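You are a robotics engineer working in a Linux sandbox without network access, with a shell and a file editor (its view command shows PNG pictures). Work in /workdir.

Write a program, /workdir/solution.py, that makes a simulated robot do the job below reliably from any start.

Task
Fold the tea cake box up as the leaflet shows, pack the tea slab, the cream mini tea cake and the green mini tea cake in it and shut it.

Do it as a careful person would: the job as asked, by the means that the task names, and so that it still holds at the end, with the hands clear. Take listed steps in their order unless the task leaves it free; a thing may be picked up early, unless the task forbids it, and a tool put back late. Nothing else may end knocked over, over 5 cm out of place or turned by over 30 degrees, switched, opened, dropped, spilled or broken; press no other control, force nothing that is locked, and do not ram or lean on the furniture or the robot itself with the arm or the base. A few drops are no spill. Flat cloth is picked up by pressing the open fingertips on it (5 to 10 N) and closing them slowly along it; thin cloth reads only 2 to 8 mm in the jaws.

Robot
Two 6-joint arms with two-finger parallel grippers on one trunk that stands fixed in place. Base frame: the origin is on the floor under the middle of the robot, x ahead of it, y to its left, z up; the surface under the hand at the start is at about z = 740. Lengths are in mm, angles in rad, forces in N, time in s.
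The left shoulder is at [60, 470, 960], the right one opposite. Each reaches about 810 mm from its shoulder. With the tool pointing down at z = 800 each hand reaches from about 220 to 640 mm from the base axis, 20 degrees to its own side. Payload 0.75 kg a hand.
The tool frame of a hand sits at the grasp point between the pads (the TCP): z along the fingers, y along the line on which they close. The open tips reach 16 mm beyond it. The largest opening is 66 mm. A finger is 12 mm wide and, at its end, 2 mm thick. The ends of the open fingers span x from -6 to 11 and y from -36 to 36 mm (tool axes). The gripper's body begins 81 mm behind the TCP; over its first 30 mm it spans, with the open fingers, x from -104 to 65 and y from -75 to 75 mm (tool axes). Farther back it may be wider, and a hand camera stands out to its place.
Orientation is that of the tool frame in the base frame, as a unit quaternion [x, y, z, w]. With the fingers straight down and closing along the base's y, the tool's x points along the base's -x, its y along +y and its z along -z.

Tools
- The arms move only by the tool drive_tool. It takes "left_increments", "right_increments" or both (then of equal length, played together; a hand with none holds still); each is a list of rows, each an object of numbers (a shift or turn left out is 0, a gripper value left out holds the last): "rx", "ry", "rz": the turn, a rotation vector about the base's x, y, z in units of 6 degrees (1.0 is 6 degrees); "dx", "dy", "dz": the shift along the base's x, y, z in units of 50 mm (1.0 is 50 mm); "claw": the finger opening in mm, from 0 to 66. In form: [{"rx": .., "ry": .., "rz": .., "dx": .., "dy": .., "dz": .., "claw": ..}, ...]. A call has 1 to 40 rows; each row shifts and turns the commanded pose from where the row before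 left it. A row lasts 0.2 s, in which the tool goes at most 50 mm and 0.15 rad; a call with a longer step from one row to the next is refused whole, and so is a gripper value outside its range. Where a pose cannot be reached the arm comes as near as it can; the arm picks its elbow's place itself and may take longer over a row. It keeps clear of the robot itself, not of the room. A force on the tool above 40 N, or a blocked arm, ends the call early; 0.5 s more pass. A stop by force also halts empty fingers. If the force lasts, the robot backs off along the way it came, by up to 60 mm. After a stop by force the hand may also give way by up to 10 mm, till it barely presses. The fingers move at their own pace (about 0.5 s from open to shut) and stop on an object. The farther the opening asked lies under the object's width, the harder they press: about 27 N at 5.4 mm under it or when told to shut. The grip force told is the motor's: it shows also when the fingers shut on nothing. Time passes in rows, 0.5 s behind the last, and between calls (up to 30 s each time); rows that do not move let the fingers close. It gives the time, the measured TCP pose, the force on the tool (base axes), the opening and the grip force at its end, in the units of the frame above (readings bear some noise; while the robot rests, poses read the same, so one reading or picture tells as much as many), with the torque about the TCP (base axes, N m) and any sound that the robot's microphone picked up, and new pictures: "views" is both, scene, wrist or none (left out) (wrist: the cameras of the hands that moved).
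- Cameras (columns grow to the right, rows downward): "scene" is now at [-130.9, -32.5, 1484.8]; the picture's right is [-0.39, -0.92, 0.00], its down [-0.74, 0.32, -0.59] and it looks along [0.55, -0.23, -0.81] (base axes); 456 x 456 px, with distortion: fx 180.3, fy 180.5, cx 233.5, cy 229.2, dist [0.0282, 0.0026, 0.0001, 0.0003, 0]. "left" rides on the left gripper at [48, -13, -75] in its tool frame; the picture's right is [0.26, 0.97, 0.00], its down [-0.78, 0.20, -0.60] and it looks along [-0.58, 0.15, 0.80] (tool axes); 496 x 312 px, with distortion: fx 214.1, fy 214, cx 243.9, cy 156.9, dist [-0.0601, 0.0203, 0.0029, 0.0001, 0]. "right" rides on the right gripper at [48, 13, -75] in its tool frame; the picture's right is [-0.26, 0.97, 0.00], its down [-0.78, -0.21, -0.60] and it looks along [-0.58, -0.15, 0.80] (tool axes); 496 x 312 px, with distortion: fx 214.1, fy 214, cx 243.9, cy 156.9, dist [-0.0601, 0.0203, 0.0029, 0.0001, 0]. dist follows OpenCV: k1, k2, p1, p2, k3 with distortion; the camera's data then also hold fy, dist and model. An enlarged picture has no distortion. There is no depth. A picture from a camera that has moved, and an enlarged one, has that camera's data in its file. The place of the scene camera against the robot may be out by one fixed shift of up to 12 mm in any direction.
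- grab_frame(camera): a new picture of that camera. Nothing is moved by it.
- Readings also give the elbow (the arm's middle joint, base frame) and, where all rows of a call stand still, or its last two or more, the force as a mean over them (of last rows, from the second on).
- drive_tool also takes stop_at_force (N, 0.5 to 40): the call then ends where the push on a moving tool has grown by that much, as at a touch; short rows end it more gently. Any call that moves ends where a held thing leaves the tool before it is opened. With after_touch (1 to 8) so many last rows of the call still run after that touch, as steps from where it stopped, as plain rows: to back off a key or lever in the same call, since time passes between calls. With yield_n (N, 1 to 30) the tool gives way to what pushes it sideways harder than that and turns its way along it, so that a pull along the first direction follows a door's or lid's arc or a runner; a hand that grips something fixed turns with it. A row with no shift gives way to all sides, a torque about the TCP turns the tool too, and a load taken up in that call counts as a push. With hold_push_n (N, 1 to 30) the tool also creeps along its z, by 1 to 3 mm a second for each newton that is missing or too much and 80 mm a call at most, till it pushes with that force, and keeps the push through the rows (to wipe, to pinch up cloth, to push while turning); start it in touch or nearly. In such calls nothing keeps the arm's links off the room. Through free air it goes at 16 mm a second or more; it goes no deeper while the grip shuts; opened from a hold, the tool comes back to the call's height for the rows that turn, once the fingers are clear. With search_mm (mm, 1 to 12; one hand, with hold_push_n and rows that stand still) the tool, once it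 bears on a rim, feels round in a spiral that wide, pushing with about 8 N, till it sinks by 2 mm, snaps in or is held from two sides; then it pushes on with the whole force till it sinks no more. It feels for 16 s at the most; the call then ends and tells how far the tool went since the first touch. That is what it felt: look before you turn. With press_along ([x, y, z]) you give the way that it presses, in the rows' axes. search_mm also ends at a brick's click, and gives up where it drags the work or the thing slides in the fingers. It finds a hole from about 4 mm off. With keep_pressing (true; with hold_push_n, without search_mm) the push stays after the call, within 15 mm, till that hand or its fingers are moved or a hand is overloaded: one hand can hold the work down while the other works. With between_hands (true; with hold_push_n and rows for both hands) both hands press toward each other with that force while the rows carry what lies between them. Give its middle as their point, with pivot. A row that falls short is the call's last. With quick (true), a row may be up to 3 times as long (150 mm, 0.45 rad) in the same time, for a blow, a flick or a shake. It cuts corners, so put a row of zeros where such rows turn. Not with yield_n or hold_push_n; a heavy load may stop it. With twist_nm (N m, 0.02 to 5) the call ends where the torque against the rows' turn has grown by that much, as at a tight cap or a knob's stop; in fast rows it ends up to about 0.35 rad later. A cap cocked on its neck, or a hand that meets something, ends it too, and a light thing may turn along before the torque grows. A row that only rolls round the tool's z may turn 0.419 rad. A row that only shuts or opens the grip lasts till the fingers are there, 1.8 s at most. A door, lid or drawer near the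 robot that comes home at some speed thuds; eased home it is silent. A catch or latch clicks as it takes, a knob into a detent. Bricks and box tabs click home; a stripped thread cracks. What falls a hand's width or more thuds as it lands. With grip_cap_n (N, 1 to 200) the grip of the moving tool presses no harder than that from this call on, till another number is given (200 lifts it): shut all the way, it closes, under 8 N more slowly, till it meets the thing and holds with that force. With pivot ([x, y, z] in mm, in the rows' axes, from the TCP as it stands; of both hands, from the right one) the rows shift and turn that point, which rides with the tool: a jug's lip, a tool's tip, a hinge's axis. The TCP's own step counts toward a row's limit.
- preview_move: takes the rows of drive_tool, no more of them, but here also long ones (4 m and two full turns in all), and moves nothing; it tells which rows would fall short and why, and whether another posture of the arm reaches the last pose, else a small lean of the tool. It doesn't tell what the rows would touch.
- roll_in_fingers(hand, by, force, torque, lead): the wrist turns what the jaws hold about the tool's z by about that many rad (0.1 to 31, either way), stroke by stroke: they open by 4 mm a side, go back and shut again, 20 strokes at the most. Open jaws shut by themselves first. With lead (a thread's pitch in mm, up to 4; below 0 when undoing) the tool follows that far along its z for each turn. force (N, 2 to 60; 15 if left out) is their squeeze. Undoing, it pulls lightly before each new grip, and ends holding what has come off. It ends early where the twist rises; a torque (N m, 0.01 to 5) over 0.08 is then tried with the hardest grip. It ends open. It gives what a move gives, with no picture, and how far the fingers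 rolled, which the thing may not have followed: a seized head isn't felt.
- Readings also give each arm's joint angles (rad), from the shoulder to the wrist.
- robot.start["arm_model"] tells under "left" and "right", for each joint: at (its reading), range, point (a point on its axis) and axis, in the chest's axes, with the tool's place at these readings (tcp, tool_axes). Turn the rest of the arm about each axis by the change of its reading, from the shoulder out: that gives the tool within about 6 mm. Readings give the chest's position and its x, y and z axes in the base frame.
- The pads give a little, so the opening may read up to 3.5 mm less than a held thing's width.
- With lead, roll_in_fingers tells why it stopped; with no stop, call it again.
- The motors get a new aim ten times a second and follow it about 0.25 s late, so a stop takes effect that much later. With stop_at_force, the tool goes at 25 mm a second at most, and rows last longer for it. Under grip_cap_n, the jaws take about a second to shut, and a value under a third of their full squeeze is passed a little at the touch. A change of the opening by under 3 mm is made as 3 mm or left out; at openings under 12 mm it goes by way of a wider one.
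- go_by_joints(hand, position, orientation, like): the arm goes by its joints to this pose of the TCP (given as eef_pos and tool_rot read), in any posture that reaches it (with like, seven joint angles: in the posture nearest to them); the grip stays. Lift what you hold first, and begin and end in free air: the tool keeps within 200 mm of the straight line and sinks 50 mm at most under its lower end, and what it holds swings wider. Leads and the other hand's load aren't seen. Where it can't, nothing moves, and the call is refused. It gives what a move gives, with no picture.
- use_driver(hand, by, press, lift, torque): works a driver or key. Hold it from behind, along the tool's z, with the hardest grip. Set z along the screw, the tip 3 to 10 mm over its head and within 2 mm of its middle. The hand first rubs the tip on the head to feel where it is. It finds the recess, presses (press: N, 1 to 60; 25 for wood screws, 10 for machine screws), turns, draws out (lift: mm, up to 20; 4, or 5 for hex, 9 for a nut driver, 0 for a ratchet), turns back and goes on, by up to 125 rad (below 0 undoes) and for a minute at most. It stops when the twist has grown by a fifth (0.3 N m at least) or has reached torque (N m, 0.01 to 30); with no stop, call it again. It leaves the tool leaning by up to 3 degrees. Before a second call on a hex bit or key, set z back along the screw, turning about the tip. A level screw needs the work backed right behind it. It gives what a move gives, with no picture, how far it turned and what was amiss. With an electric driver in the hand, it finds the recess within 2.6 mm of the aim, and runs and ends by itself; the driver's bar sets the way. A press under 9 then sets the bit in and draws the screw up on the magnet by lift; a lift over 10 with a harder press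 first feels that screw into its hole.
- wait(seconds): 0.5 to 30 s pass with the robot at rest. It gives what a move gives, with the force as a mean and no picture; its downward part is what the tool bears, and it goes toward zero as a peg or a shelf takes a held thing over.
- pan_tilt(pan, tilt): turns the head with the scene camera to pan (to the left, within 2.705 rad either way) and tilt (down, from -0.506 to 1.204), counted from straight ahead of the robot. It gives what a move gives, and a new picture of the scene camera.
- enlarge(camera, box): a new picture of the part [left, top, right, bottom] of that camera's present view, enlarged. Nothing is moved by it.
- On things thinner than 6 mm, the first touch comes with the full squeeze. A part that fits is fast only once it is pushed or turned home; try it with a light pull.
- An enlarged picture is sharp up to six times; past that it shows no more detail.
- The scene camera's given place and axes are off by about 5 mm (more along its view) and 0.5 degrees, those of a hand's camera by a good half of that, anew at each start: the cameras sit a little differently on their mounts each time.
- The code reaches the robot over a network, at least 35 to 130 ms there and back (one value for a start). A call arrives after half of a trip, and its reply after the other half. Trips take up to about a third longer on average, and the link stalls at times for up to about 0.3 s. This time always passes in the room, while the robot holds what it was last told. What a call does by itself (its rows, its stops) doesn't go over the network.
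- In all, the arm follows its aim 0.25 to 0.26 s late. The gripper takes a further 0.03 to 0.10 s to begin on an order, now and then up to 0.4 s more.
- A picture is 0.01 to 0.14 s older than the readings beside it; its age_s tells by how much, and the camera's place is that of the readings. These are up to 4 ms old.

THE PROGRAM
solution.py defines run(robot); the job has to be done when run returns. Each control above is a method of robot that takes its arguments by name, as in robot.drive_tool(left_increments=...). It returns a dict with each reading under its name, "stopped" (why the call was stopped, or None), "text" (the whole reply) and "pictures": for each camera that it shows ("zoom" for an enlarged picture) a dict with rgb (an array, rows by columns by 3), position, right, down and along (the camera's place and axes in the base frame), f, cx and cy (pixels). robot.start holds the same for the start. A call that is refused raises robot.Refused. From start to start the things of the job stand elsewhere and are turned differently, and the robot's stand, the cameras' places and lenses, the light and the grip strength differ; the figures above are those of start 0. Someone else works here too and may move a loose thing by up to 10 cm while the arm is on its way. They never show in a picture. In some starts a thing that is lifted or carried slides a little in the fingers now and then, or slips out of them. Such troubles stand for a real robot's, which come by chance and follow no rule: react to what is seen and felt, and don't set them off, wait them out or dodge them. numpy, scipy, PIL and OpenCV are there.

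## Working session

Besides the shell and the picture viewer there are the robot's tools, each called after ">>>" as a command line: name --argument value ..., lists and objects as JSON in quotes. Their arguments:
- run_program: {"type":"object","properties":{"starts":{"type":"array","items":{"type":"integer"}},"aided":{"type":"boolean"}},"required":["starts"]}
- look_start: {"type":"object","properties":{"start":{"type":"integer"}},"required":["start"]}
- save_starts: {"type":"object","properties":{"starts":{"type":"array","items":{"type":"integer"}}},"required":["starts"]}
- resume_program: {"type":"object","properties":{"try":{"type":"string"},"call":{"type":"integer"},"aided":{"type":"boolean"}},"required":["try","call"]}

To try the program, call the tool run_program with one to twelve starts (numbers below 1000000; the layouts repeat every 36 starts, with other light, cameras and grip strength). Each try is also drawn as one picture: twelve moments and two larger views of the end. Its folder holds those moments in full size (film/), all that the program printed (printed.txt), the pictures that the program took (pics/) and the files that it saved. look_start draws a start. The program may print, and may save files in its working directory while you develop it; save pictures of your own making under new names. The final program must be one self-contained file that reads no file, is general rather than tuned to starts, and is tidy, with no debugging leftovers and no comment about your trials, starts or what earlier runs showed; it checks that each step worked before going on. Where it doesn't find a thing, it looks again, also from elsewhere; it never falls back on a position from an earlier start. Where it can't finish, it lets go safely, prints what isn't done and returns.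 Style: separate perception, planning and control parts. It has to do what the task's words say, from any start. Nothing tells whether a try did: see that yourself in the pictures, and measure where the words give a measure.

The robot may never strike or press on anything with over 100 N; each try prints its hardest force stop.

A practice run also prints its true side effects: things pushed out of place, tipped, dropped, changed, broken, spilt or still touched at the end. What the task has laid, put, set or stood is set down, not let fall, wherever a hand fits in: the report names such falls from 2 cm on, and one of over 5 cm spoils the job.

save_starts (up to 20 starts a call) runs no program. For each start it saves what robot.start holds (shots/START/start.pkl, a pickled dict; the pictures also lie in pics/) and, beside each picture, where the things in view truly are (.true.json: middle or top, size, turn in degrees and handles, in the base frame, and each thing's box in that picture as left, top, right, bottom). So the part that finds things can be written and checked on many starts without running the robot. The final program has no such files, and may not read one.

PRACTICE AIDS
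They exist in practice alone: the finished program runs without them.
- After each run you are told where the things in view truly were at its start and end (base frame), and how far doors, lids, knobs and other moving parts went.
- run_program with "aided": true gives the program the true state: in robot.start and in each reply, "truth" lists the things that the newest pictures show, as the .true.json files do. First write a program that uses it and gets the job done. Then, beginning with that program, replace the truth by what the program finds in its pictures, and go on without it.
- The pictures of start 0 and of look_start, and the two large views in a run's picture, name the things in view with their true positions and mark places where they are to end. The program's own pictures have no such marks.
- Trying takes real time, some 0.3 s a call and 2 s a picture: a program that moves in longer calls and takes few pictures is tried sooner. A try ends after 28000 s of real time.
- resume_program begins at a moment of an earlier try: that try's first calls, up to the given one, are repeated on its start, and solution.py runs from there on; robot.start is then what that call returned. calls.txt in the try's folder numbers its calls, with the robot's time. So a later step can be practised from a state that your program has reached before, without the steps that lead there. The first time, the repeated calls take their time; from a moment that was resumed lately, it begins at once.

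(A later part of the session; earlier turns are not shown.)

```bash
cd /workdir; cat src/d_control.py; cat src/e_job.py
```

```text
# ---------------------------------------------------------------------------------------------------------------------
# Control
# ---------------------------------------------------------------------------------------------------------------------

class Hand:
    """One arm. Turns true poses of a fingertip into drive rows, making up for soft, sticky joints.

    Moves are queued here and played by the driver. A force is what the tip pushes with: the joints
    are told to go that much beyond the pose.
    """

    JOINTS = [0, 1, 3, 4, 5, 6]
    SLACK = vec(4.9, 12.2, 8.9, 2.9, 3.0, 5.6) / 1000
    STIFFNESS = vec(69, 230, 225, 70, 40, 10)

    def __init__(self, name, reading, belief):
        self.name, self.side, self.belief = name, SIDES[name], belief
        self.arm, self.tip = Arm(self.side), TIP
        self.restart(reading)

    def note(self, reading):
        rot = Rotation.from_quat(reading[self.name + '_tool_rot']).as_matrix()
        near = np.array(reading[self.name + '_joint angles'])[self.JOINTS]
        self.read_q = self.arm.inverse(vec(*reading[self.name + '_eef_pos']), rot, near)[0]
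        self.opening = reading[self.name + '_opening']

    def restart(self, reading):
        """Take the measured pose as the commanded one, as the robot does after a stop."""
        self.note(reading)
        self.q, self.drag, self.force, self.path = self.read_q, np.zeros(6), NONE, []
        self.commanded = self.queued = self.read_q - self.arm.sag(self.read_q)

    def pose_at(self, q):
        position, rot = self.arm.forward(q, self.belief[self.name])
        return position + rot @ self.tip, rot

    def aim(self):
        return self.pose_at(self.q)

    def where(self):
        return self.pose_at(self.read_q)

    def lag(self):
        return self.aim()[0] - self.where()[0]

    def room(self, point, rot):
        return self.arm.inverse(point - rot @ self.tip, rot, None, self.belief[self.name])[1]

    def solve(self, point, rot, near=None):
        q, room = self.arm.inverse(point - rot @ self.tip, rot, near, self.belief[self.name])
        if room < 0.02:
            raise Trouble(f'the {self.name} hand cannot reach {np.round(point)}')
        return q

    def step(self, q, force=None, claw=None):
        """Queue the row that takes the joints to `q`."""
        self.force = self.force if force is None else force
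        self.drag = np.clip(self.drag + (q - self.q) / 0.002, -1, 1)
        self.q = q
        command = (q - self.arm.sag(q) + self.SLACK * self.drag
                   + self.arm.torques(q, self.force, self.aim()[0]) / self.STIFFNESS)
        self.path += self.bridge(self.queued, command, claw)
        self.queued = command

    def bridge(self, start, end, claw):
        """Joint commands from `start` to `end`, each within one row's limits."""
        (p0, r0), (p1, r1) = self.arm.forward(start), self.arm.forward(end)
        parts = int(max(np.linalg.norm(p1 - p0) / 45, np.linalg.norm(rotvec(r1 @ r0.T)) / 0.14)) + 1
        return [(start + (end - start) * (part + 1) / parts, claw) for part in range(parts)]

    def rows(self, count):
        """The next `count` queued commands as increments."""
        rows, (p0, r0) = [], self.arm.forward(self.commanded)
        for command, claw in self.path[:count]:
            p1, r1 = self.arm.forward(command)
            values = np.r_[(p1 - p0) / 50, np.degrees(rotvec(r1 @ r0.T)) / 6]
            rows.append(dict(zip(('dx', 'dy', 'dz', 'rx', 'ry', 'rz'), map(float, values))))
            if claw is not None:
                rows[-1]['claw'] = float(np.clip(claw, 0, 66))
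            p0, r0 = p1, r1
        return rows + [{'dx': 0.0}] * (count - len(rows))

    def played(self, count):
        if self.path:
            self.commanded, self.path = self.path[:count][-1][0], self.path[count:]

    def rejoin(self, count):
        """Go on from where a harmless stop after `count` rows has left the hand."""
        self.path = self.path[count:] or [(self.queued, None)]
        self.commanded = self.read_q - self.arm.sag(self.read_q)
        self.path[:1] = self.bridge(self.commanded, *self.path[0])

    def rebase(self, error):
        """The robot's commanded pose has turned out to lie off by these joint angles."""
        self.commanded = self.queued = self.queued + error

    def to(self, point, rot=None, force=None, claw=None):
        self.step(self.solve(point, self.aim()[1] if rot is None else rot, self.q), force, claw)

    def line(self, point, rot=None, pace=15.0, force=None, claw=None, rows=1):
        """Queue a straight move at `pace` mm a row; the force changes evenly on the way."""
        (p0, r0), f0 = self.aim(), self.force
        f1 = f0 if force is None else force
        spin = NONE if rot is None else rotvec(rot @ r0.T)
        count = max(rows, int(max(np.linalg.norm(point - p0) / pace, np.linalg.norm(spin) / 0.09)) + 1)
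        for t in np.arange(1, count + 1) / count:
            self.to(p0 + (point - p0) * t, from_rotvec(spin * t) @ r0, f0 + (f1 - f0) * t, claw)

    def shift(self, by, **how):
        self.line(self.aim()[0] + by, **how)

    def push(self, force, rows=3):
        self.shift(NONE, force=force, rows=rows)

    def jaws(self, opening, rows=4):
        self.shift(NONE, claw=opening, rows=rows)

    def swing(self, point, rot, claw=None):
        """Queue a move through free air along a straight line in joint space."""
        q0, q1 = self.q, self.solve(point, rot)
        poses = [self.arm.forward(q0 + (q1 - q0) * t) for t in np.linspace(0, 1, 11)]
        count = 2 + int(10 * max(max(np.linalg.norm(a[0] - b[0]) / 35, np.linalg.norm(rotvec(a[1] @ b[1].T)) / 0.125)
                                 for a, b in zip(poses, poses[1:])))
        for t in np.arange(1, count + 1) / count:
            self.step(q0 + (q1 - q0) * t, NONE, claw)

    def trim(self):
        """Queue rows that take out what is left between the planned and the measured joints."""
        q, error = self.q, self.q - self.read_q
        self.q = q - error * (abs(error) > 0.002)
        self.step(q)
        self.step(q)


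class Driver:
    """Plays the rows that the hands have queued."""

    def __init__(self, robot, belief):
        self.robot, self.clicks, self.unsure = robot, 0, True
        self.hands = [Hand(name, robot.start, belief) for name in SIDES]

    def go(self, **options):
        while any(hand.path for hand in self.hands):
            count = min(40, max(len(hand.path) for hand in self.hands))
            rows = {hand.name + '_increments': hand.rows(count) for hand in self.hands if hand.path}
            try:
                reading = self.robot.drive_tool(**rows, **options)
            except self.robot.Refused as refusal:
                self.forget()
                raise Trouble(f'a move was refused ({refusal})') from refusal
            self.clicks += str(reading.get('heard')).count('click')
            stop = reading['stopped'] or ''.join(str(value) for key, value in reading.items() if 'reach' in key)
            self.unsure |= bool(stop)
            for hand in self.hands:
                hand.note(reading)
                if 'held thing left' in stop:
                    hand.rejoin(int(re.search(r'row (\d+)', stop).group(1)) - 1)
                elif stop:
                    hand.restart(reading)
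                else:
                    hand.played(count)
            if stop and 'held thing left' not in stop:
                raise Trouble(f'a move was cut short ({stop})')

    def forget(self):
        """Drop what is queued."""
        for hand in self.hands:
            if hand.path:
                hand.q, hand.queued, hand.force, hand.path = hand.read_q, hand.commanded, NONE, []

    def settle(self, hand):
        """Bring a hand to rest on its aim in free air."""
        self.go()
        hand.trim()
        self.go()
        if np.linalg.norm(hand.lag()) > 2:
            hand.rebase(np.clip(hand.read_q - hand.q, -0.015, 0.015))
            hand.trim()
            self.go()

    def zero(self):
        """Find where the robot's commanded poses lie, by a small slow move there and back in free air."""
        errors = []
        for sign in (1, -1):
            for hand in self.hands:
                q = hand.q
                for t in (3, 6, 5, 4, 3, 2, 1, 0):
                    hand.step(q + sign * t * vec(1, 1, -1, 1, 1, -1) * 0.006)
            self.go()
            errors.append([hand.read_q - hand.q for hand in self.hands])
        for hand, error in zip(self.hands, np.mean(errors, 0)):
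            hand.rebase(error)
        self.unsure = False



# ---------------------------------------------------------------------------------------------------------------------
# The job
# ---------------------------------------------------------------------------------------------------------------------

def apart(pose, other):
    """How far apart two poses of a thing are, with a degree counted as 2 mm."""
    return np.linalg.norm(pose[:2] - other[:2]) + 2 * abs(wrapped(pose[2] - other[2], 180))


class Job:
    """The steps of the job. Each one is tried until a look with the hands clear shows that it is done."""

    TRIES = 5

    def __init__(self, robot):
        self.belief = Belief()
        self.eyes, self.moves, self.bench = Eyes(robot, self.belief), Moves(robot, self.belief), None
        self.teas = [Tea(name) for name in ('tea slab', 'cream cake', 'green cake')]

    def steps(self):
        ears = [Ear(f'{end} {side} ear') for end in ENDS for side in ('back', 'front')]
        return [('find the things', self.prepare),
                *((f'fold the {end} side wall', self.fold, CREASES[end + ' side']) for end in ENDS),
                *((f'fold the {ear.panel} in', self.fold_ear, ear) for ear in ears),
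                ('bend the inner wall up', self.fold, BEGUN_CREASE),
                ('crease the inner wall', self.fold, CREASES['inner wall']),
                ('roll the front wall over the ears', self.build_front),
                *((f'fold the {panel}', self.fold, CREASES[panel]) for panel in ('far wing', 'near wing', 'flap')),
                *((f'pack the {tea.name}', self.pack, tea) for tea in self.teas),
                ('shut the lid', self.shut)]

    @property
    def box(self):
        return self.belief.box()

    def achieve(self, action, done, *details):
        """Repeat an action, with the number of the try, until `done` says that it has worked."""
        reason = 'it did not hold'
        for attempt in range(self.TRIES):
            try:
                action(attempt, *details)
                self.moves.lift_clear()
            except Trouble as trouble:
                reason = trouble
                self.moves.let_go()
                self.moves.lift_clear()
            if done():
                return
        raise Trouble(reason)

    def look(self, *panels):
        """Park the hands, find the box again and measure the folds of these panels."""
        close_ups = [self.eyes.wrist(hand) for hand in self.moves.hands if panels and hand.aim()[0][2] < TABLE + 200]
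        self.moves.park()
        if not self.eyes.track_box(panels, close_ups):
            self.eyes.find_box(panels, close_ups)
        return self.box.folds

    def confirm(self, hand):
        """With the hands poised, make sure that the box still lies where they were sent."""
        self.moves.go()
        before = self.belief['pose']
        if not (self.eyes.track_box() or self.eyes.sight_box(hand)) or apart(before, self.belief['pose']) > 15:
            raise Trouble('the box has moved')

    def pin(self, hand, holder, spot, force=Moves.HOLD):
        """Hold the blank down with one hand, and see from the other one where it now lies."""
        self.confirm(hand)
        self.moves.hold(holder, spot, force)
        self.moves.go()
        self.belief.loosen('pose', (1.5, 1.5, 0.5))
        if not self.eyes.sight_box(hand):
            self.confirm(hand)

    def prepare(self):
        self.moves.park()
        self.eyes.find_box()
        for hand in self.moves.hands:
            self.calibrate(hand)
        self.eyes.find_tea(*self.teas)
        self.bench = Bench(self.eyes.survey().not_table(self.box, self.teas))

    def calibrate(self, hand):
        """Look at the flat blank from many sides, to learn where the hand truly is."""
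        for _ in range(self.TRIES):
            before, sighted = copy.deepcopy(self.belief), 0
            for point, rot in calibration_views(hand.side, self.box):
                hand.swing(point, rot, 66)
                hand.shift(NONE, rows=2)
                self.moves.go()
                sighted += self.eyes.sight_box(hand, tries=8)
            self.look()
            if sighted > 3 and apart(before['pose'], self.belief['pose']) < 25:
                return
            self.belief.adopt(before)
            self.eyes.find_box()
        raise Trouble(f'the {hand.name} camera does not make out the box')

    def station(self, work):
        """Slide the box to where there is room for a piece of work."""
        for drags in range(8):
            goal = self.bench.station(work, self.box)
            if goal is None:
                return
            if not drags:
                self.clear_lane()
            spots = self.bench.drag_spots(self.box, goal)
            hands = [hand for hand in self.moves.hands if hand.name in spots]
            for hand in hands:
                self.moves.poise_to_hold(hand, *spots[hand.name])
            self.confirm(hands[0])
            for hand in hands:
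                self.moves.hold(hand, spots[hand.name][0], 8)
            self.moves.go()
            self.moves.drag(hands, goal if len(hands) > 1 else vec(*goal[:2], self.box.pose[2]))
            self.belief.guess('pose', goal)
            self.look()
        raise Trouble('the box cannot be brought within reach')

    def others(self, tea):
        return [other for other in self.teas if other is not tea]

    def clear_lane(self):
        """Set aside any tea that the blank would run into."""
        loose = [tea for tea in self.teas if not self.bench.inside(tea, self.box)]
        self.eyes.refind_tea(*loose)
        for tea in sorted(loose, key=lambda tea: tea.pose[1]):
            def done():
                self.look()
                self.eyes.refind_tea(tea)
                return not self.bench.in_the_way(tea)

            if self.bench.in_the_way(tea):
                self.achieve(self.set_aside, done, tea)

    def fold(self, crease):
        panels = [crease.panel] + [name for name in NAMES if PANELS[name][0] == crease.panel and 'ear' in name]
        if crease.panel == 'inner wall':
            panels.insert(0, 'front wall')
        self.achieve(self.try_fold, lambda: self.look(*panels)[crease.panel] >= crease.least, crease)

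    def try_fold(self, _, crease):
        moves = self.moves
        hand, holder = moves.pair(crease.hand)
        self.station(crease.panel)
        moves.poise(hand, crease.tip, crease.start, crease.rot, crease.opening)
        if crease is BEGUN_CREASE:
            moves.poise(holder, HEEL, crease.held_at, BEGUN_HOLD, 0, height=90)
        else:
            moves.poise_to_hold(holder, crease.held_at)
        self.pin(hand, holder, crease.held_at)
        hinge = moves.touch_down(hand, crease)
        if self.box.folds[crease.panel] < 12:
            hinge = moves.pry(hand, holder, crease, hinge)
        moves.push_over(hand, holder, crease, hinge)
        self.belief.guess(crease.panel, crease.springs_to, 5)
        if crease.panel == 'inner wall':
            self.belief.guess('wall top', crease.springs_to / 10, 3)

    def fold_ear(self, ear):
        self.achieve(self.try_ear, lambda: self.look(ear.wall, ear.panel, ear.wall)[ear.panel] >= ear.least, ear)

    def try_ear(self, _, ear):
        moves = self.moves
        hand, holder = moves.pair(ear.hand)
        self.station(ear.station)
        fresh = self.box.folds[ear.panel] < 60
        moves.poise(hand, ear.tip, ear.sweep(-80), ear.rot, 66)
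        moves.poise_to_hold(holder, ear.held_at)
        self.pin(hand, holder, ear.held_at, 12)
        if fresh:
            moves.swing_ear(hand, ear)
            self.belief.guess(ear.panel, 85, 5)
        if not (fresh and ear.front):
            moves.pinch_ear(hand, ear)
        if ear.front:
            moves.nudge_wall(hand, ear)

    def build_front(self):
        self.achieve(self.try_front, lambda: self.look('front wall')['front wall'] > 83)

    def try_front(self, _):
        moves, x, spot = self.moves, 35, (-40, -45)
        self.station('inner wall')
        start = self.box.folds['front wall']
        moves.poise(moves.left, TIP, (x, 123), attitude(0), 66, height=110)
        moves.poise_to_hold(moves.right, spot)
        self.pin(moves.left, moves.right, spot)
        if start < 30:
            moves.lift_front_wall(x)
        moves.raise_front_wall(x, start)
        moves.roll_inner_wall(x)
        if moves.latch(x) > 1:
            for panel, fold in LATCHED.items():
                self.belief.guess(panel, fold, 1.5)

    def set_aside(self, _, tea):
        self.carry(tea, lambda: self.bench.spots_aside(tea, self.others(tea)), 28)

    def pack(self, tea):
        def done():
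            self.look()
            self.eyes.refind_tea(tea)
            return self.bench.inside(tea, self.box)

        self.achieve(self.try_pack, done, tea)

    def try_pack(self, attempt, tea):
        self.station('inside')
        self.eyes.refind_tea(tea)

        def spots():
            return self.bench.spots_in(self.box, tea, self.others(tea))

        if self.bench.transfer(tea, spots(), 66, self.box, self.others(tea)):
            self.carry(tea, spots, 66)
        else:
            self.set_aside(attempt, tea)

    def carry(self, tea, spots, height):
        """Take a piece of tea to the best of some spots, looking closely before both the grip and the release."""
        moves, hand = self.moves, self.moves.right
        transfer = self.bench.transfer(tea, spots(), height, self.box, self.others(tea))
        if transfer is None:
            raise Trouble(f'the hand has no way to the {tea.name}')
        planned = tea.pose
        moves.poise_over(tea, transfer.take)
        moves.over(tea.pose, transfer.take, 35)
        moves.go()
        if not self.eyes.track_tea(tea, self.eyes.wrist(hand)) or apart(planned, tea.pose) > 25:
            raise Trouble(f'the {tea.name} has moved')
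        moves.take(tea, turnd(Z, 0 if tea.round else tea.pose[2] - planned[2]) @ transfer.take, height)
        moves.over(transfer.spot, transfer.put, height, pace=20)
        moves.go()
        if not moves.holds(tea):
            raise Trouble(f'the {tea.name} slipped out of the fingers')
        spot, held = transfer.spot, hand.where()[0] - GRIP_HEIGHT * Z
        tea.pose = vec(*held[:2], spot[2], held[2])
        self.eyes.track_tea(tea, self.eyes.wrist(hand), (4, 4, 4, 2))
        offset = vec(*tea.pose[:2], tea.pose[3]) - held
        moves.set_down(tea, spot, offset, self.box.along(0, 8 * (height > 50), 0))
        tea.pose, tea.level = spot, spot[3]

    def shut(self):
        def done():
            folds = self.look('back wall', 'lid')
            return folds['back wall'] > 80 and folds['lid'] > 84

        self.achieve(self.try_shut, done)

    def try_shut(self, _):
        moves = self.moves
        self.station('inside')
        moves.poise(moves.left, TIP, (0, 55), attitude(0, -90, 45), 0, height=100)
        moves.poise(moves.right, TIP, (0, -280), attitude(0, 90, 28), 34)
        self.confirm(moves.right)
        moves.brace_front()
        moves.go()
        self.belief.loosen('pose', (1.5, 1.5, 0.5))
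        self.eyes.sight_box(moves.right)
        moves.lift_lid()
        moves.raise_lid(27)
        moves.tip_lid()
        moves.tuck_flap()
        for panel, fold in SHUT.items():
            self.belief.guess(panel, fold, 2)


def run(robot):
    job = Job(robot)
    steps = job.steps()
    for number, (_, step, *details) in enumerate(steps):
        try:
            step(*details)
        except Trouble as trouble:
            job.moves.let_go()
            job.moves.park()
            print(f'Stopped, because {trouble}. Not done:', '; '.join(what for what, *_ in steps[number:]))
            return
    print('The box is folded, packed and shut.')
```

```bash
cd /workdir; cat src/d_moves.py
```

```text
class Moves:
    """What the hands do with the box and the tea."""

    HOLD = 18  # the push that pins the blank down
    FULL_GRIP = 200

    def __init__(self, robot, belief):
        self.belief, self.driver = belief, Driver(robot, belief)
        self.left, self.right = self.hands = self.driver.hands

    @property
    def box(self):
        return self.belief.box()

    def pair(self, name):
        """The hand of this name, and the other one."""
        return self.hands[::SIDES[name]]

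    def go(self, **options):
        self.driver.go(**options)

    def grip(self, hand, force):
        self.go()
        hand.jaws(0, rows=8 if force < 8 else 6)
        self.go(grip_cap_n=force)

    def rise(self, hand, height):
        """Stop pushing and go straight up, as far as the arm can."""
        if hand.force.any():
            hand.push(NONE, rows=2)
        point, rot = hand.aim()
        for goal in np.arange(TABLE + height, point[2], -10):
            if hand.room(vec(*point[:2], goal), rot) > 0.025:
                return hand.line(vec(*point[:2], goal), pace=20)
        return None

    def lift_clear(self):
        for hand in self.hands:
            self.rise(hand, 110)
        self.go()

    def park(self, *hands):
        """Take the hands out of the way and out of the scene camera's view."""
        for hand in hands or self.hands:
            self.rise(hand, 110)
            hand.tip, home = TIP, vec(330, 400 * hand.side, 990)
            if np.linalg.norm(hand.aim()[0] - home) > 20:
                hand.swing(home, from_own_side(hand.side, 10))
        self.go()
        if self.driver.unsure and not hands:
            self.driver.zero()

    def let_go(self):
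        """Give up the move in hand: stop pushing, and open the jaws if they may be on something."""
        self.driver.forget()
        for hand in self.hands:
            hand.shift(NONE, force=NONE, claw=hand.opening + 20 if hand.opening > 1.5 else None, rows=4)

    def poise(self, hand, tip, point, rot, opening, height=80):
        """Bring a point of the fingers over a place on the box."""
        box = self.box
        self.rise(hand, 70)
        hand.tip = tip
        hand.swing(box.at(*point[:2], height), box.rot @ rot, opening)

    def poise_to_hold(self, hand, spot, lean=28):
        self.poise(hand, HEEL, spot, self.box.rot.T @ from_own_side(hand.side, lean), 0)

    def hold(self, hand, spot, force=HOLD):
        """Come down on the flat card from above and pin it to the table."""
        box = self.box
        hand.line(box.at(*spot, max(15, hand.aim()[0][2] - TABLE)))
        hand.line(box.at(*spot, 15))
        hand.line(box.at(*spot, CARD), pace=4)
        hand.push(-force * Z)

    def drag(self, hands, goal, pace=12):
        """Slide the box over the table under the fingertips that press on it."""
        box, way = self.box, goal - self.box.pose
        grips = [box.local(hand.aim()[0]) for hand in hands]
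        count = 2 + int((np.linalg.norm(way[:2]) + 3 * abs(way[2])) / pace)
        for t in np.arange(1, count + 1) / count:
            x, y, yaw = box.pose + way * t
            for hand, grip in zip(hands, grips):
                point = vec(x, y, TABLE) + turnd(Z, yaw) @ grip
                hand.to(point, force=-8 * Z + 3.5 * unit(point - hand.aim()[0]))
        for hand in hands:
            hand.push(-8 * Z, rows=2)
        self.go()

    def touch_down(self, hand, crease):
        """Set the biting fingertip on the table beyond a panel's edge. Gives the crease's place at the height felt."""
        start = self.box.at(*crease.start)
        hand.line(vec(*start[:2], hand.aim()[0][2]))
        hand.line(start + 12 * Z)
        hand.line(start - 2.5 * Z, pace=3)
        hand.push(-4 * Z, rows=2)
        self.go()
        return vec(*self.box.at(*crease.hinge)[:2], hand.where()[0][2])

    def bite(self, hand, holder, crease, hinge, force, seat=0.0):
        """Slide the fingertip against the panel's edge, pressing it down with `seat` so that it bites at the foot."""
        way = self.box.along(*crease.way)
        hand.line(hinge + (crease.length + 8) * way, force=-2 * Z)
        hand.line(hinge + (crease.length - 1) * way, force=-3 * way - 1.5 * Z, rows=4)
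        hand.push(-3 * way - seat * Z, rows=2)
        hand.line(hinge + crease.length * way, force=-force * way - seat * Z, rows=3)
        holder.push(-self.HOLD * Z + force / 2 * way, rows=9)
        self.go()

    def pry(self, hand, holder, crease, hinge):
        """Lift a flat panel by the friction on its edge, so that it keeps a gap that a fingertip can enter.
        Gives the crease's place as felt at the edge."""
        way, length = self.box.along(*crease.way), crease.length
        self.bite(hand, holder, crease, hinge, crease.bite, seat=6)
        hinge = hinge + np.clip((hand.where()[0] - hinge) @ way - length, -4, 4) * way
        hand.push(-crease.bite * way - 2 * Z, rows=1)
        for angle in (0, *range(2, 15, 3), *np.linspace(17, crease.up, crease.up // 7)):
            lift = crease.lift * np.interp(angle, [0, 10, 30], [0, 0.62, 0.95])
            hand.to(hinge + length * ray(way, angle), force=lift * ray(way, angle + 90) - crease.bite * ray(way, 0.85 * angle))
        self.go()
        if hand.lag() @ way > 18:
            raise Trouble('the fingertip slipped off the edge')
        holder.push(-self.HOLD * Z, rows=2)
        hand.line(hinge + (length + 3) * ray(way, crease.up - 8), force=NONE, rows=2)
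        hand.line(hinge + (length + 10) * ray(way, crease.up / 2), rows=2)
        hand.line(hinge + (length + 8) * way, pace=3)
        return hinge

    def push_over(self, hand, holder, crease, hinge):
        """Push a panel far over, since the card springs back about half of the way."""
        way, force = self.box.along(*crease.way), 0.55 * crease.bite

        def under(angle):
            radius = crease.length - np.interp(angle, [25, 60, 100, 150], [0, 12, 12, 9])
            return hinge + radius * ray(way, angle) + np.interp(angle, [90, 180], [0, 4]) * Z

        self.bite(hand, holder, crease, hinge, force)
        for angle in (2, 5, 9, 14, 20, 26, 33, *np.linspace(40, crease.over, (crease.over - 30) // 10)):
            push = (crease.lift * np.interp(angle, [0, 15, 30, 90], [0, 0.6, 0.9, 0.6]) * ray(way, angle + 90)
                    - np.interp(angle, [25, 60], [force, 0]) * ray(way, angle))
            hand.to(under(angle), force=push)
            holder.push(-self.HOLD * Z - (push @ way) / 2 * way, rows=1)
        hand.push(crease.press * ray(way, crease.over + 90), rows=4)
        self.go()
        holder.push(-self.HOLD * Z, rows=2)
        hand.push(NONE, rows=2)
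        for angle in np.arange(crease.over, crease.springs_to - 30, -15):
            hand.to(under(angle))
        hand.line(hinge + (crease.length * cosd(crease.springs_to - 30) + 12) * way + 95 * Z)
        self.go()

    def swing_ear(self, hand, ear):
        box = self.box
        hand.tip = ear.tip
        hand.line(box.at(*ear.sweep(-80)[:2], 70), box.rot @ ear.rot, claw=66)
        hand.line(box.at(*ear.sweep(-80)))
        for angle in (*range(-65, 51, 12), *range(60, 161, 10)):
            hand.to(box.at(*ear.sweep(angle)), force=-1.5 * (angle > 0) * box.along(*ear.signs * vec(cosd(angle), sind(angle), 0)))
        for angle in (145, 130, 115):
            hand.to(box.at(*ear.sweep(angle)), force=NONE)
        hand.shift(45 * Z)
        self.go()

    def pinch_ear(self, hand, ear):
        """Fold an ear flat against its side wall, so that it stays square."""
        box = self.box

        def jaws_at(angle, outer, up=0):
            point, opening = ear.squeeze(angle, outer)
            hand.line(box.at(*point) + up * Z, box.rot @ ear.rot, claw=opening)

        hand.tip = TIP
        jaws_at(55, 132, up=48)
        jaws_at(55, 132)
        for angle in (65, 80, 95, 110, 120, 130, 140, 150, 160):
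            jaws_at(angle, np.interp(angle, [90, 130, 160], [117.5, 109.5, 102.5]))
        hand.line(box.at(*ear.signs * vec(94, 21, 26)), claw=0, rows=6)
        self.go(grip_cap_n=10)
        for angle in (160, 145, 130, 115, 100, 85, 75):
            jaws_at(angle, 120)
        hand.shift(48 * Z)
        self.go()

    def nudge_wall(self, hand, ear):
        """Push a side wall upright again after its ears have drawn it outward."""
        box, sign = self.box, ear.signs[0]
        hand.tip = ear.tip
        hand.line(box.at(sign * 127, 15, 74), claw=66)
        hand.line(box.at(sign * 127, 15, 32))
        hand.line(box.at(sign * 97.5, 15, 32), pace=6, force=box.along(-sign, 0, 0))
        hand.line(box.at(sign * 117, 15, 36), force=NONE)
        hand.shift(40 * Z)
        self.go()

    def lift_front_wall(self, x):
        """Pull the flat front wall up by the standing inner wall, so that it keeps a gap for a fingertip."""
        box, hand = self.box, self.left
        hand.tip = TIP
        hand.line(box.at(x, 123, 75), box.rot @ attitude(0), claw=45)
        hand.line(box.at(x, 123, 32))
        self.grip(hand, self.FULL_GRIP)
        for angle in range(5, 46, 5):
            hand.to(box.at(x, 64.5 + 57 * cosd(angle), 31.4 + 57 * sind(angle)), force=5 * Z)
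        hand.line(box.at(x, 114, 54), force=NONE)
        hand.jaws(66, rows=3)
        self.go()

    def straddle(self, x, outer, inner, **how):
        """Put the left fingertips at two places (y, z) across the front wall."""
        box, span = self.box, outer - inner
        self.left.tip = TIP
        self.left.line(box.at(x, *(outer + inner) / 2), box.rot @ attitude(0, -90, np.degrees(np.arctan2(-span[1], span[0]))),
                       claw=min(66, np.linalg.norm(span)), **how)

    def raise_front_wall(self, x, start):
        """Raise the front wall from the fold `start` with the outer finger; the inner one comes over the inner wall."""
        def jaws_at(angle, radius, back=0.0, **how):
            lean = np.interp(angle, [10, 40, 90], [30, 36, 48])
            outer = vec(66.5, 1.4) + radius * vec(cosd(angle), sind(angle)) + 3 * vec(sind(angle), -cosd(angle))
            outer += back * vec(sind(lean), cosd(lean))
            self.straddle(x, outer, outer + 66 * vec(-cosd(lean), sind(lean)), **how)

        if start < 30:
            self.straddle(x, vec(144, 40), vec(79, 51))
            jaws_at(6, 70)
            first = 8
        else:
            first = start - 10
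            jaws_at(first, 44, back=60)
        for angle in np.linspace(first, 88, 10):
            push = 3 * (angle > first) * self.box.along(0, -sind(angle), cosd(angle))
            jaws_at(angle, np.interp(angle, [10, 50], [50, 44]), force=push)
        self.go()

    def roll_inner_wall(self, x):
        """Press the inner wall down over the ears, keeping the inner fingertip near its free edge."""
        hand, root = self.left, vec(65.5, 57)

        def jaws_at(angle, force):
            inner = root + np.interp(angle, [55, 90], [46, 42]) * vec(-sind(angle), cosd(angle))
            self.straddle(x, vec(70, np.interp(angle, [55, 120, 180], [45, 30, 17])),
                          inner + 2.4 * vec(cosd(angle), sind(angle)), force=-force * Z, rows=2)

        def reached():
            self.go()
            point, rot = hand.where()
            y, z = self.box.local(point - rot[:, 1] * hand.opening / 2)[1:] - root
            return np.degrees(np.arctan2(-y, z)) % 360

        for angle in (55, 70, 90):
            jaws_at(angle, 4 * (angle > 80))
        angle, force = reached(), 6
        for _ in range(14):
            if angle > 160:
                return
            jaws_at(min(178, angle + 12), force)
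            before, angle = angle, reached()
            if angle < before + 7:
                force = min(force + 4, 20)
        raise Trouble('the inner wall does not go down')

    def latch(self, x):
        """The right hand presses the wall's top down while the left one pinches the tabs over their slots.
        Gives the number of clicks heard."""
        box, left, right = self.box, self.left, self.right
        left.line(box.at(x, 66, 9), box.rot @ attitude(0, 180, 6), pace=3, force=NONE, claw=16)
        self.rise(right, 70)
        right.line(box.at(-82, 57.5, 72), box.rot @ attitude(-85, 65, 20), claw=0)
        right.line(box.at(-82, 57.5, 62))
        self.driver.settle(right)
        self.driver.clicks = 0
        for force in (29, 31, 33):
            right.line(box.at(-82, 57.5, 54.5), force=-force * Z, rows=6)
            self.grip(left, self.FULL_GRIP)
            left.jaws(30)
            self.go()
            if self.driver.clicks > 1:
                break
        right.push(NONE)
        left.jaws(60)
        self.park(right)
        return self.driver.clicks

    def over(self, pose, rot, height, **how):
        """Bring the right hand's pads to `height` above where they would hold a piece of tea at this pose."""
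        self.right.line(vec(*pose[:2], pose[3] + GRIP_HEIGHT + height), rot, **how)

    def poise_over(self, tea, rot):
        self.right.tip = PADS
        self.right.swing(vec(*tea.pose[:2], TABLE + GRIP_HEIGHT + 75), rot, 66)
        self.go()

    def holds(self, tea):
        return tea.width - 9 < self.right.opening < tea.width + 5

    def take(self, tea, rot, height):
        """Pick a piece of tea up with a grip that leaves no dent."""
        self.over(tea.pose, rot, 24)
        self.driver.settle(self.right)
        self.over(tea.pose, rot, 0, pace=8)
        self.grip(self.right, 4.5)
        if not self.holds(tea):
            raise Trouble('the fingers missed it')
        self.over(tea.pose, rot, height, pace=12)

    def set_down(self, tea, spot, offset=NONE, slide=NONE):
        """Lower what the right hand holds onto a spot, coming in `slide` beside it, and let go.
        `offset` is how far it lies off the middle of the pads."""
        hand, point = self.right, vec(*spot[:2], spot[3] + GRIP_HEIGHT) - offset
        hand.line(vec(*(point + slide)[:2], hand.aim()[0][2]))
        self.driver.settle(hand)
        hand.line(point + slide + 5 * Z, pace=10)
        hand.line(point + 3 * Z, pace=3)
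        hand.line(point - Z, rows=2)
        hand.jaws(tea.width + 7)
        hand.shift(75 * Z, pace=10)
        self.go()

    def across(self, y, z):
        return self.box.at(0, y, z)

    def brace_front(self):
        """Pin the box down by the inner corner of its front wall."""
        self.left.line(self.across(53, 64))
        self.left.line(self.across(53, 51.5), pace=3)
        self.left.push(self.box.along(0, -1, -12))

    def lift_lid(self):
        """Pull the lid and the back wall up by the flap, so that they keep a gap for the fingers."""
        hand = self.right

        def pose(angle):
            lean = max(28 - angle, -13)
            return self.across(*BACK_HINGE + 174 * rearward(angle) + 17 * rearward(90 - lean)), self.box.rot @ attitude(0, 90, lean)

        point, rot = pose(0)
        hand.line(point - 70 * rot[:, 2], rot, claw=34)
        hand.line(point)
        self.grip(hand, 15)
        for angle in (*range(3, 73, 3), *range(67, 31, -5)):
            hand.to(*pose(angle))
        hand.jaws(50)
        hand.shift(40 * Z)
        self.go()

    def raise_lid(self, start):
        """Push the lid and the back wall upright from underneath, beginning at the fold `start`."""
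        hand, box = self.right, self.box

        def pose(angle, radius=150):
            lean = np.interp(angle, [55, 90], [62, 36])
            gap = 2 + 25 * np.tan(np.radians(max(0, 113 - lean - angle)))
            return self.across(*BACK_HINGE + radius * rearward(angle) + gap * rearward(angle - 90)), box.rot @ attitude(0, 90, lean)

        hand.line(self.across(-285, 180), box.rot @ attitude(0, 90, 15), claw=0)
        hand.line(*pose(start, 200))
        hand.line(*pose(start))
        for angle in np.linspace(start + 3, 90, 13):
            hand.to(*pose(angle), force=1.5 * box.along(0, *rearward(angle + 90)))
        self.go()

    def lower_lid(self, angle, force, brace=0.0, radius=None):
        """Queue a row that pushes the lid to this fold with the upper finger; the lower one backs the back wall."""
        radius = radius or np.interp(angle, [5, 45, 59, 60, 90], [98, 56, 46, 57, 61])
        upper = LID_HINGE + radius * rearward(90 + angle) + 2 * rearward(angle)
        lean, opening = np.interp(angle, [60, 75, 90], [36, 23, 9]), np.interp(angle, [10, 35], [0, 66])
        self.right.to(self.across(*upper - opening / 2 * vec(cosd(lean), sind(lean))), self.box.rot @ attitude(0, 90, lean),
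                      force=self.box.along(0, *force * rearward(angle + 180) + vec(brace, 0)), claw=opening)

    def tip_lid(self):
        """Bring the upright lid forward until its flap hangs over the front wall."""
        for angle in (*range(0, 31, 5), *range(33, 58, 3)):
            self.lower_lid(angle, 2 + angle / 30)
        self.go()
        if np.linalg.norm(self.right.lag()) > 14:
            raise Trouble('the lid jams')
        for radius in (46, 49, 52, 55, 57):
            self.lower_lid(60, 4, radius=radius)
        self.go()

    def tuck_flap(self):
        """The left hand turns the flap in behind the front wall while the right one presses the lid home."""
        left, right, box = self.left, self.right, self.box

        def on_flap(lid, fold):
            return self.across(*LID_HINGE + 123 * rearward(90 + lid) + 29 * rearward(90 + lid + fold) + 2.5 * rearward(lid + fold))

        left.push(NONE, rows=2)
        for point in (self.across(76, 66), self.across(90, 105), on_flap(60, 40)):
            left.line(point)
        self.go()
        for fold in (*range(48, 81, 8), *range(85, 110, 4)):
            force = np.interp(fold, [55, 109], [0, 4.5])
            left.to(on_flap(60, fold), force=force * box.along(0, *rearward(240 + fold)))
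            self.lower_lid(60, 4, 0.7 * force)
        self.go()
        for angle in range(62, 73, 2):
            self.lower_lid(angle, 4, 3.2)
            left.to(on_flap(angle, 109))
        for angle in (74, 76, 78):
            self.lower_lid(angle, 5, 3.2)
            left.to(self.across(53.5, 60), force=box.along(0, -4.5, -1))
        self.go()
        for share in (0.66, 0.33, 0):
            self.lower_lid(78, 5, 3.2 * share)
            left.to(self.across(61.5 - 8 * share, 61), force=box.along(0, -4.5 * share, 0))
        left.shift(box.along(0, 25, 8), pace=8)
        self.go()
        for angle in range(80, 91, 2):
            self.lower_lid(angle, 7)
        right.push(-12 * Z)
        self.go()
        right.push(NONE, rows=2)
        right.shift(box.along(0, -3, 8), pace=2)
        right.shift(box.along(0, -10, 50))
        self.go()
```

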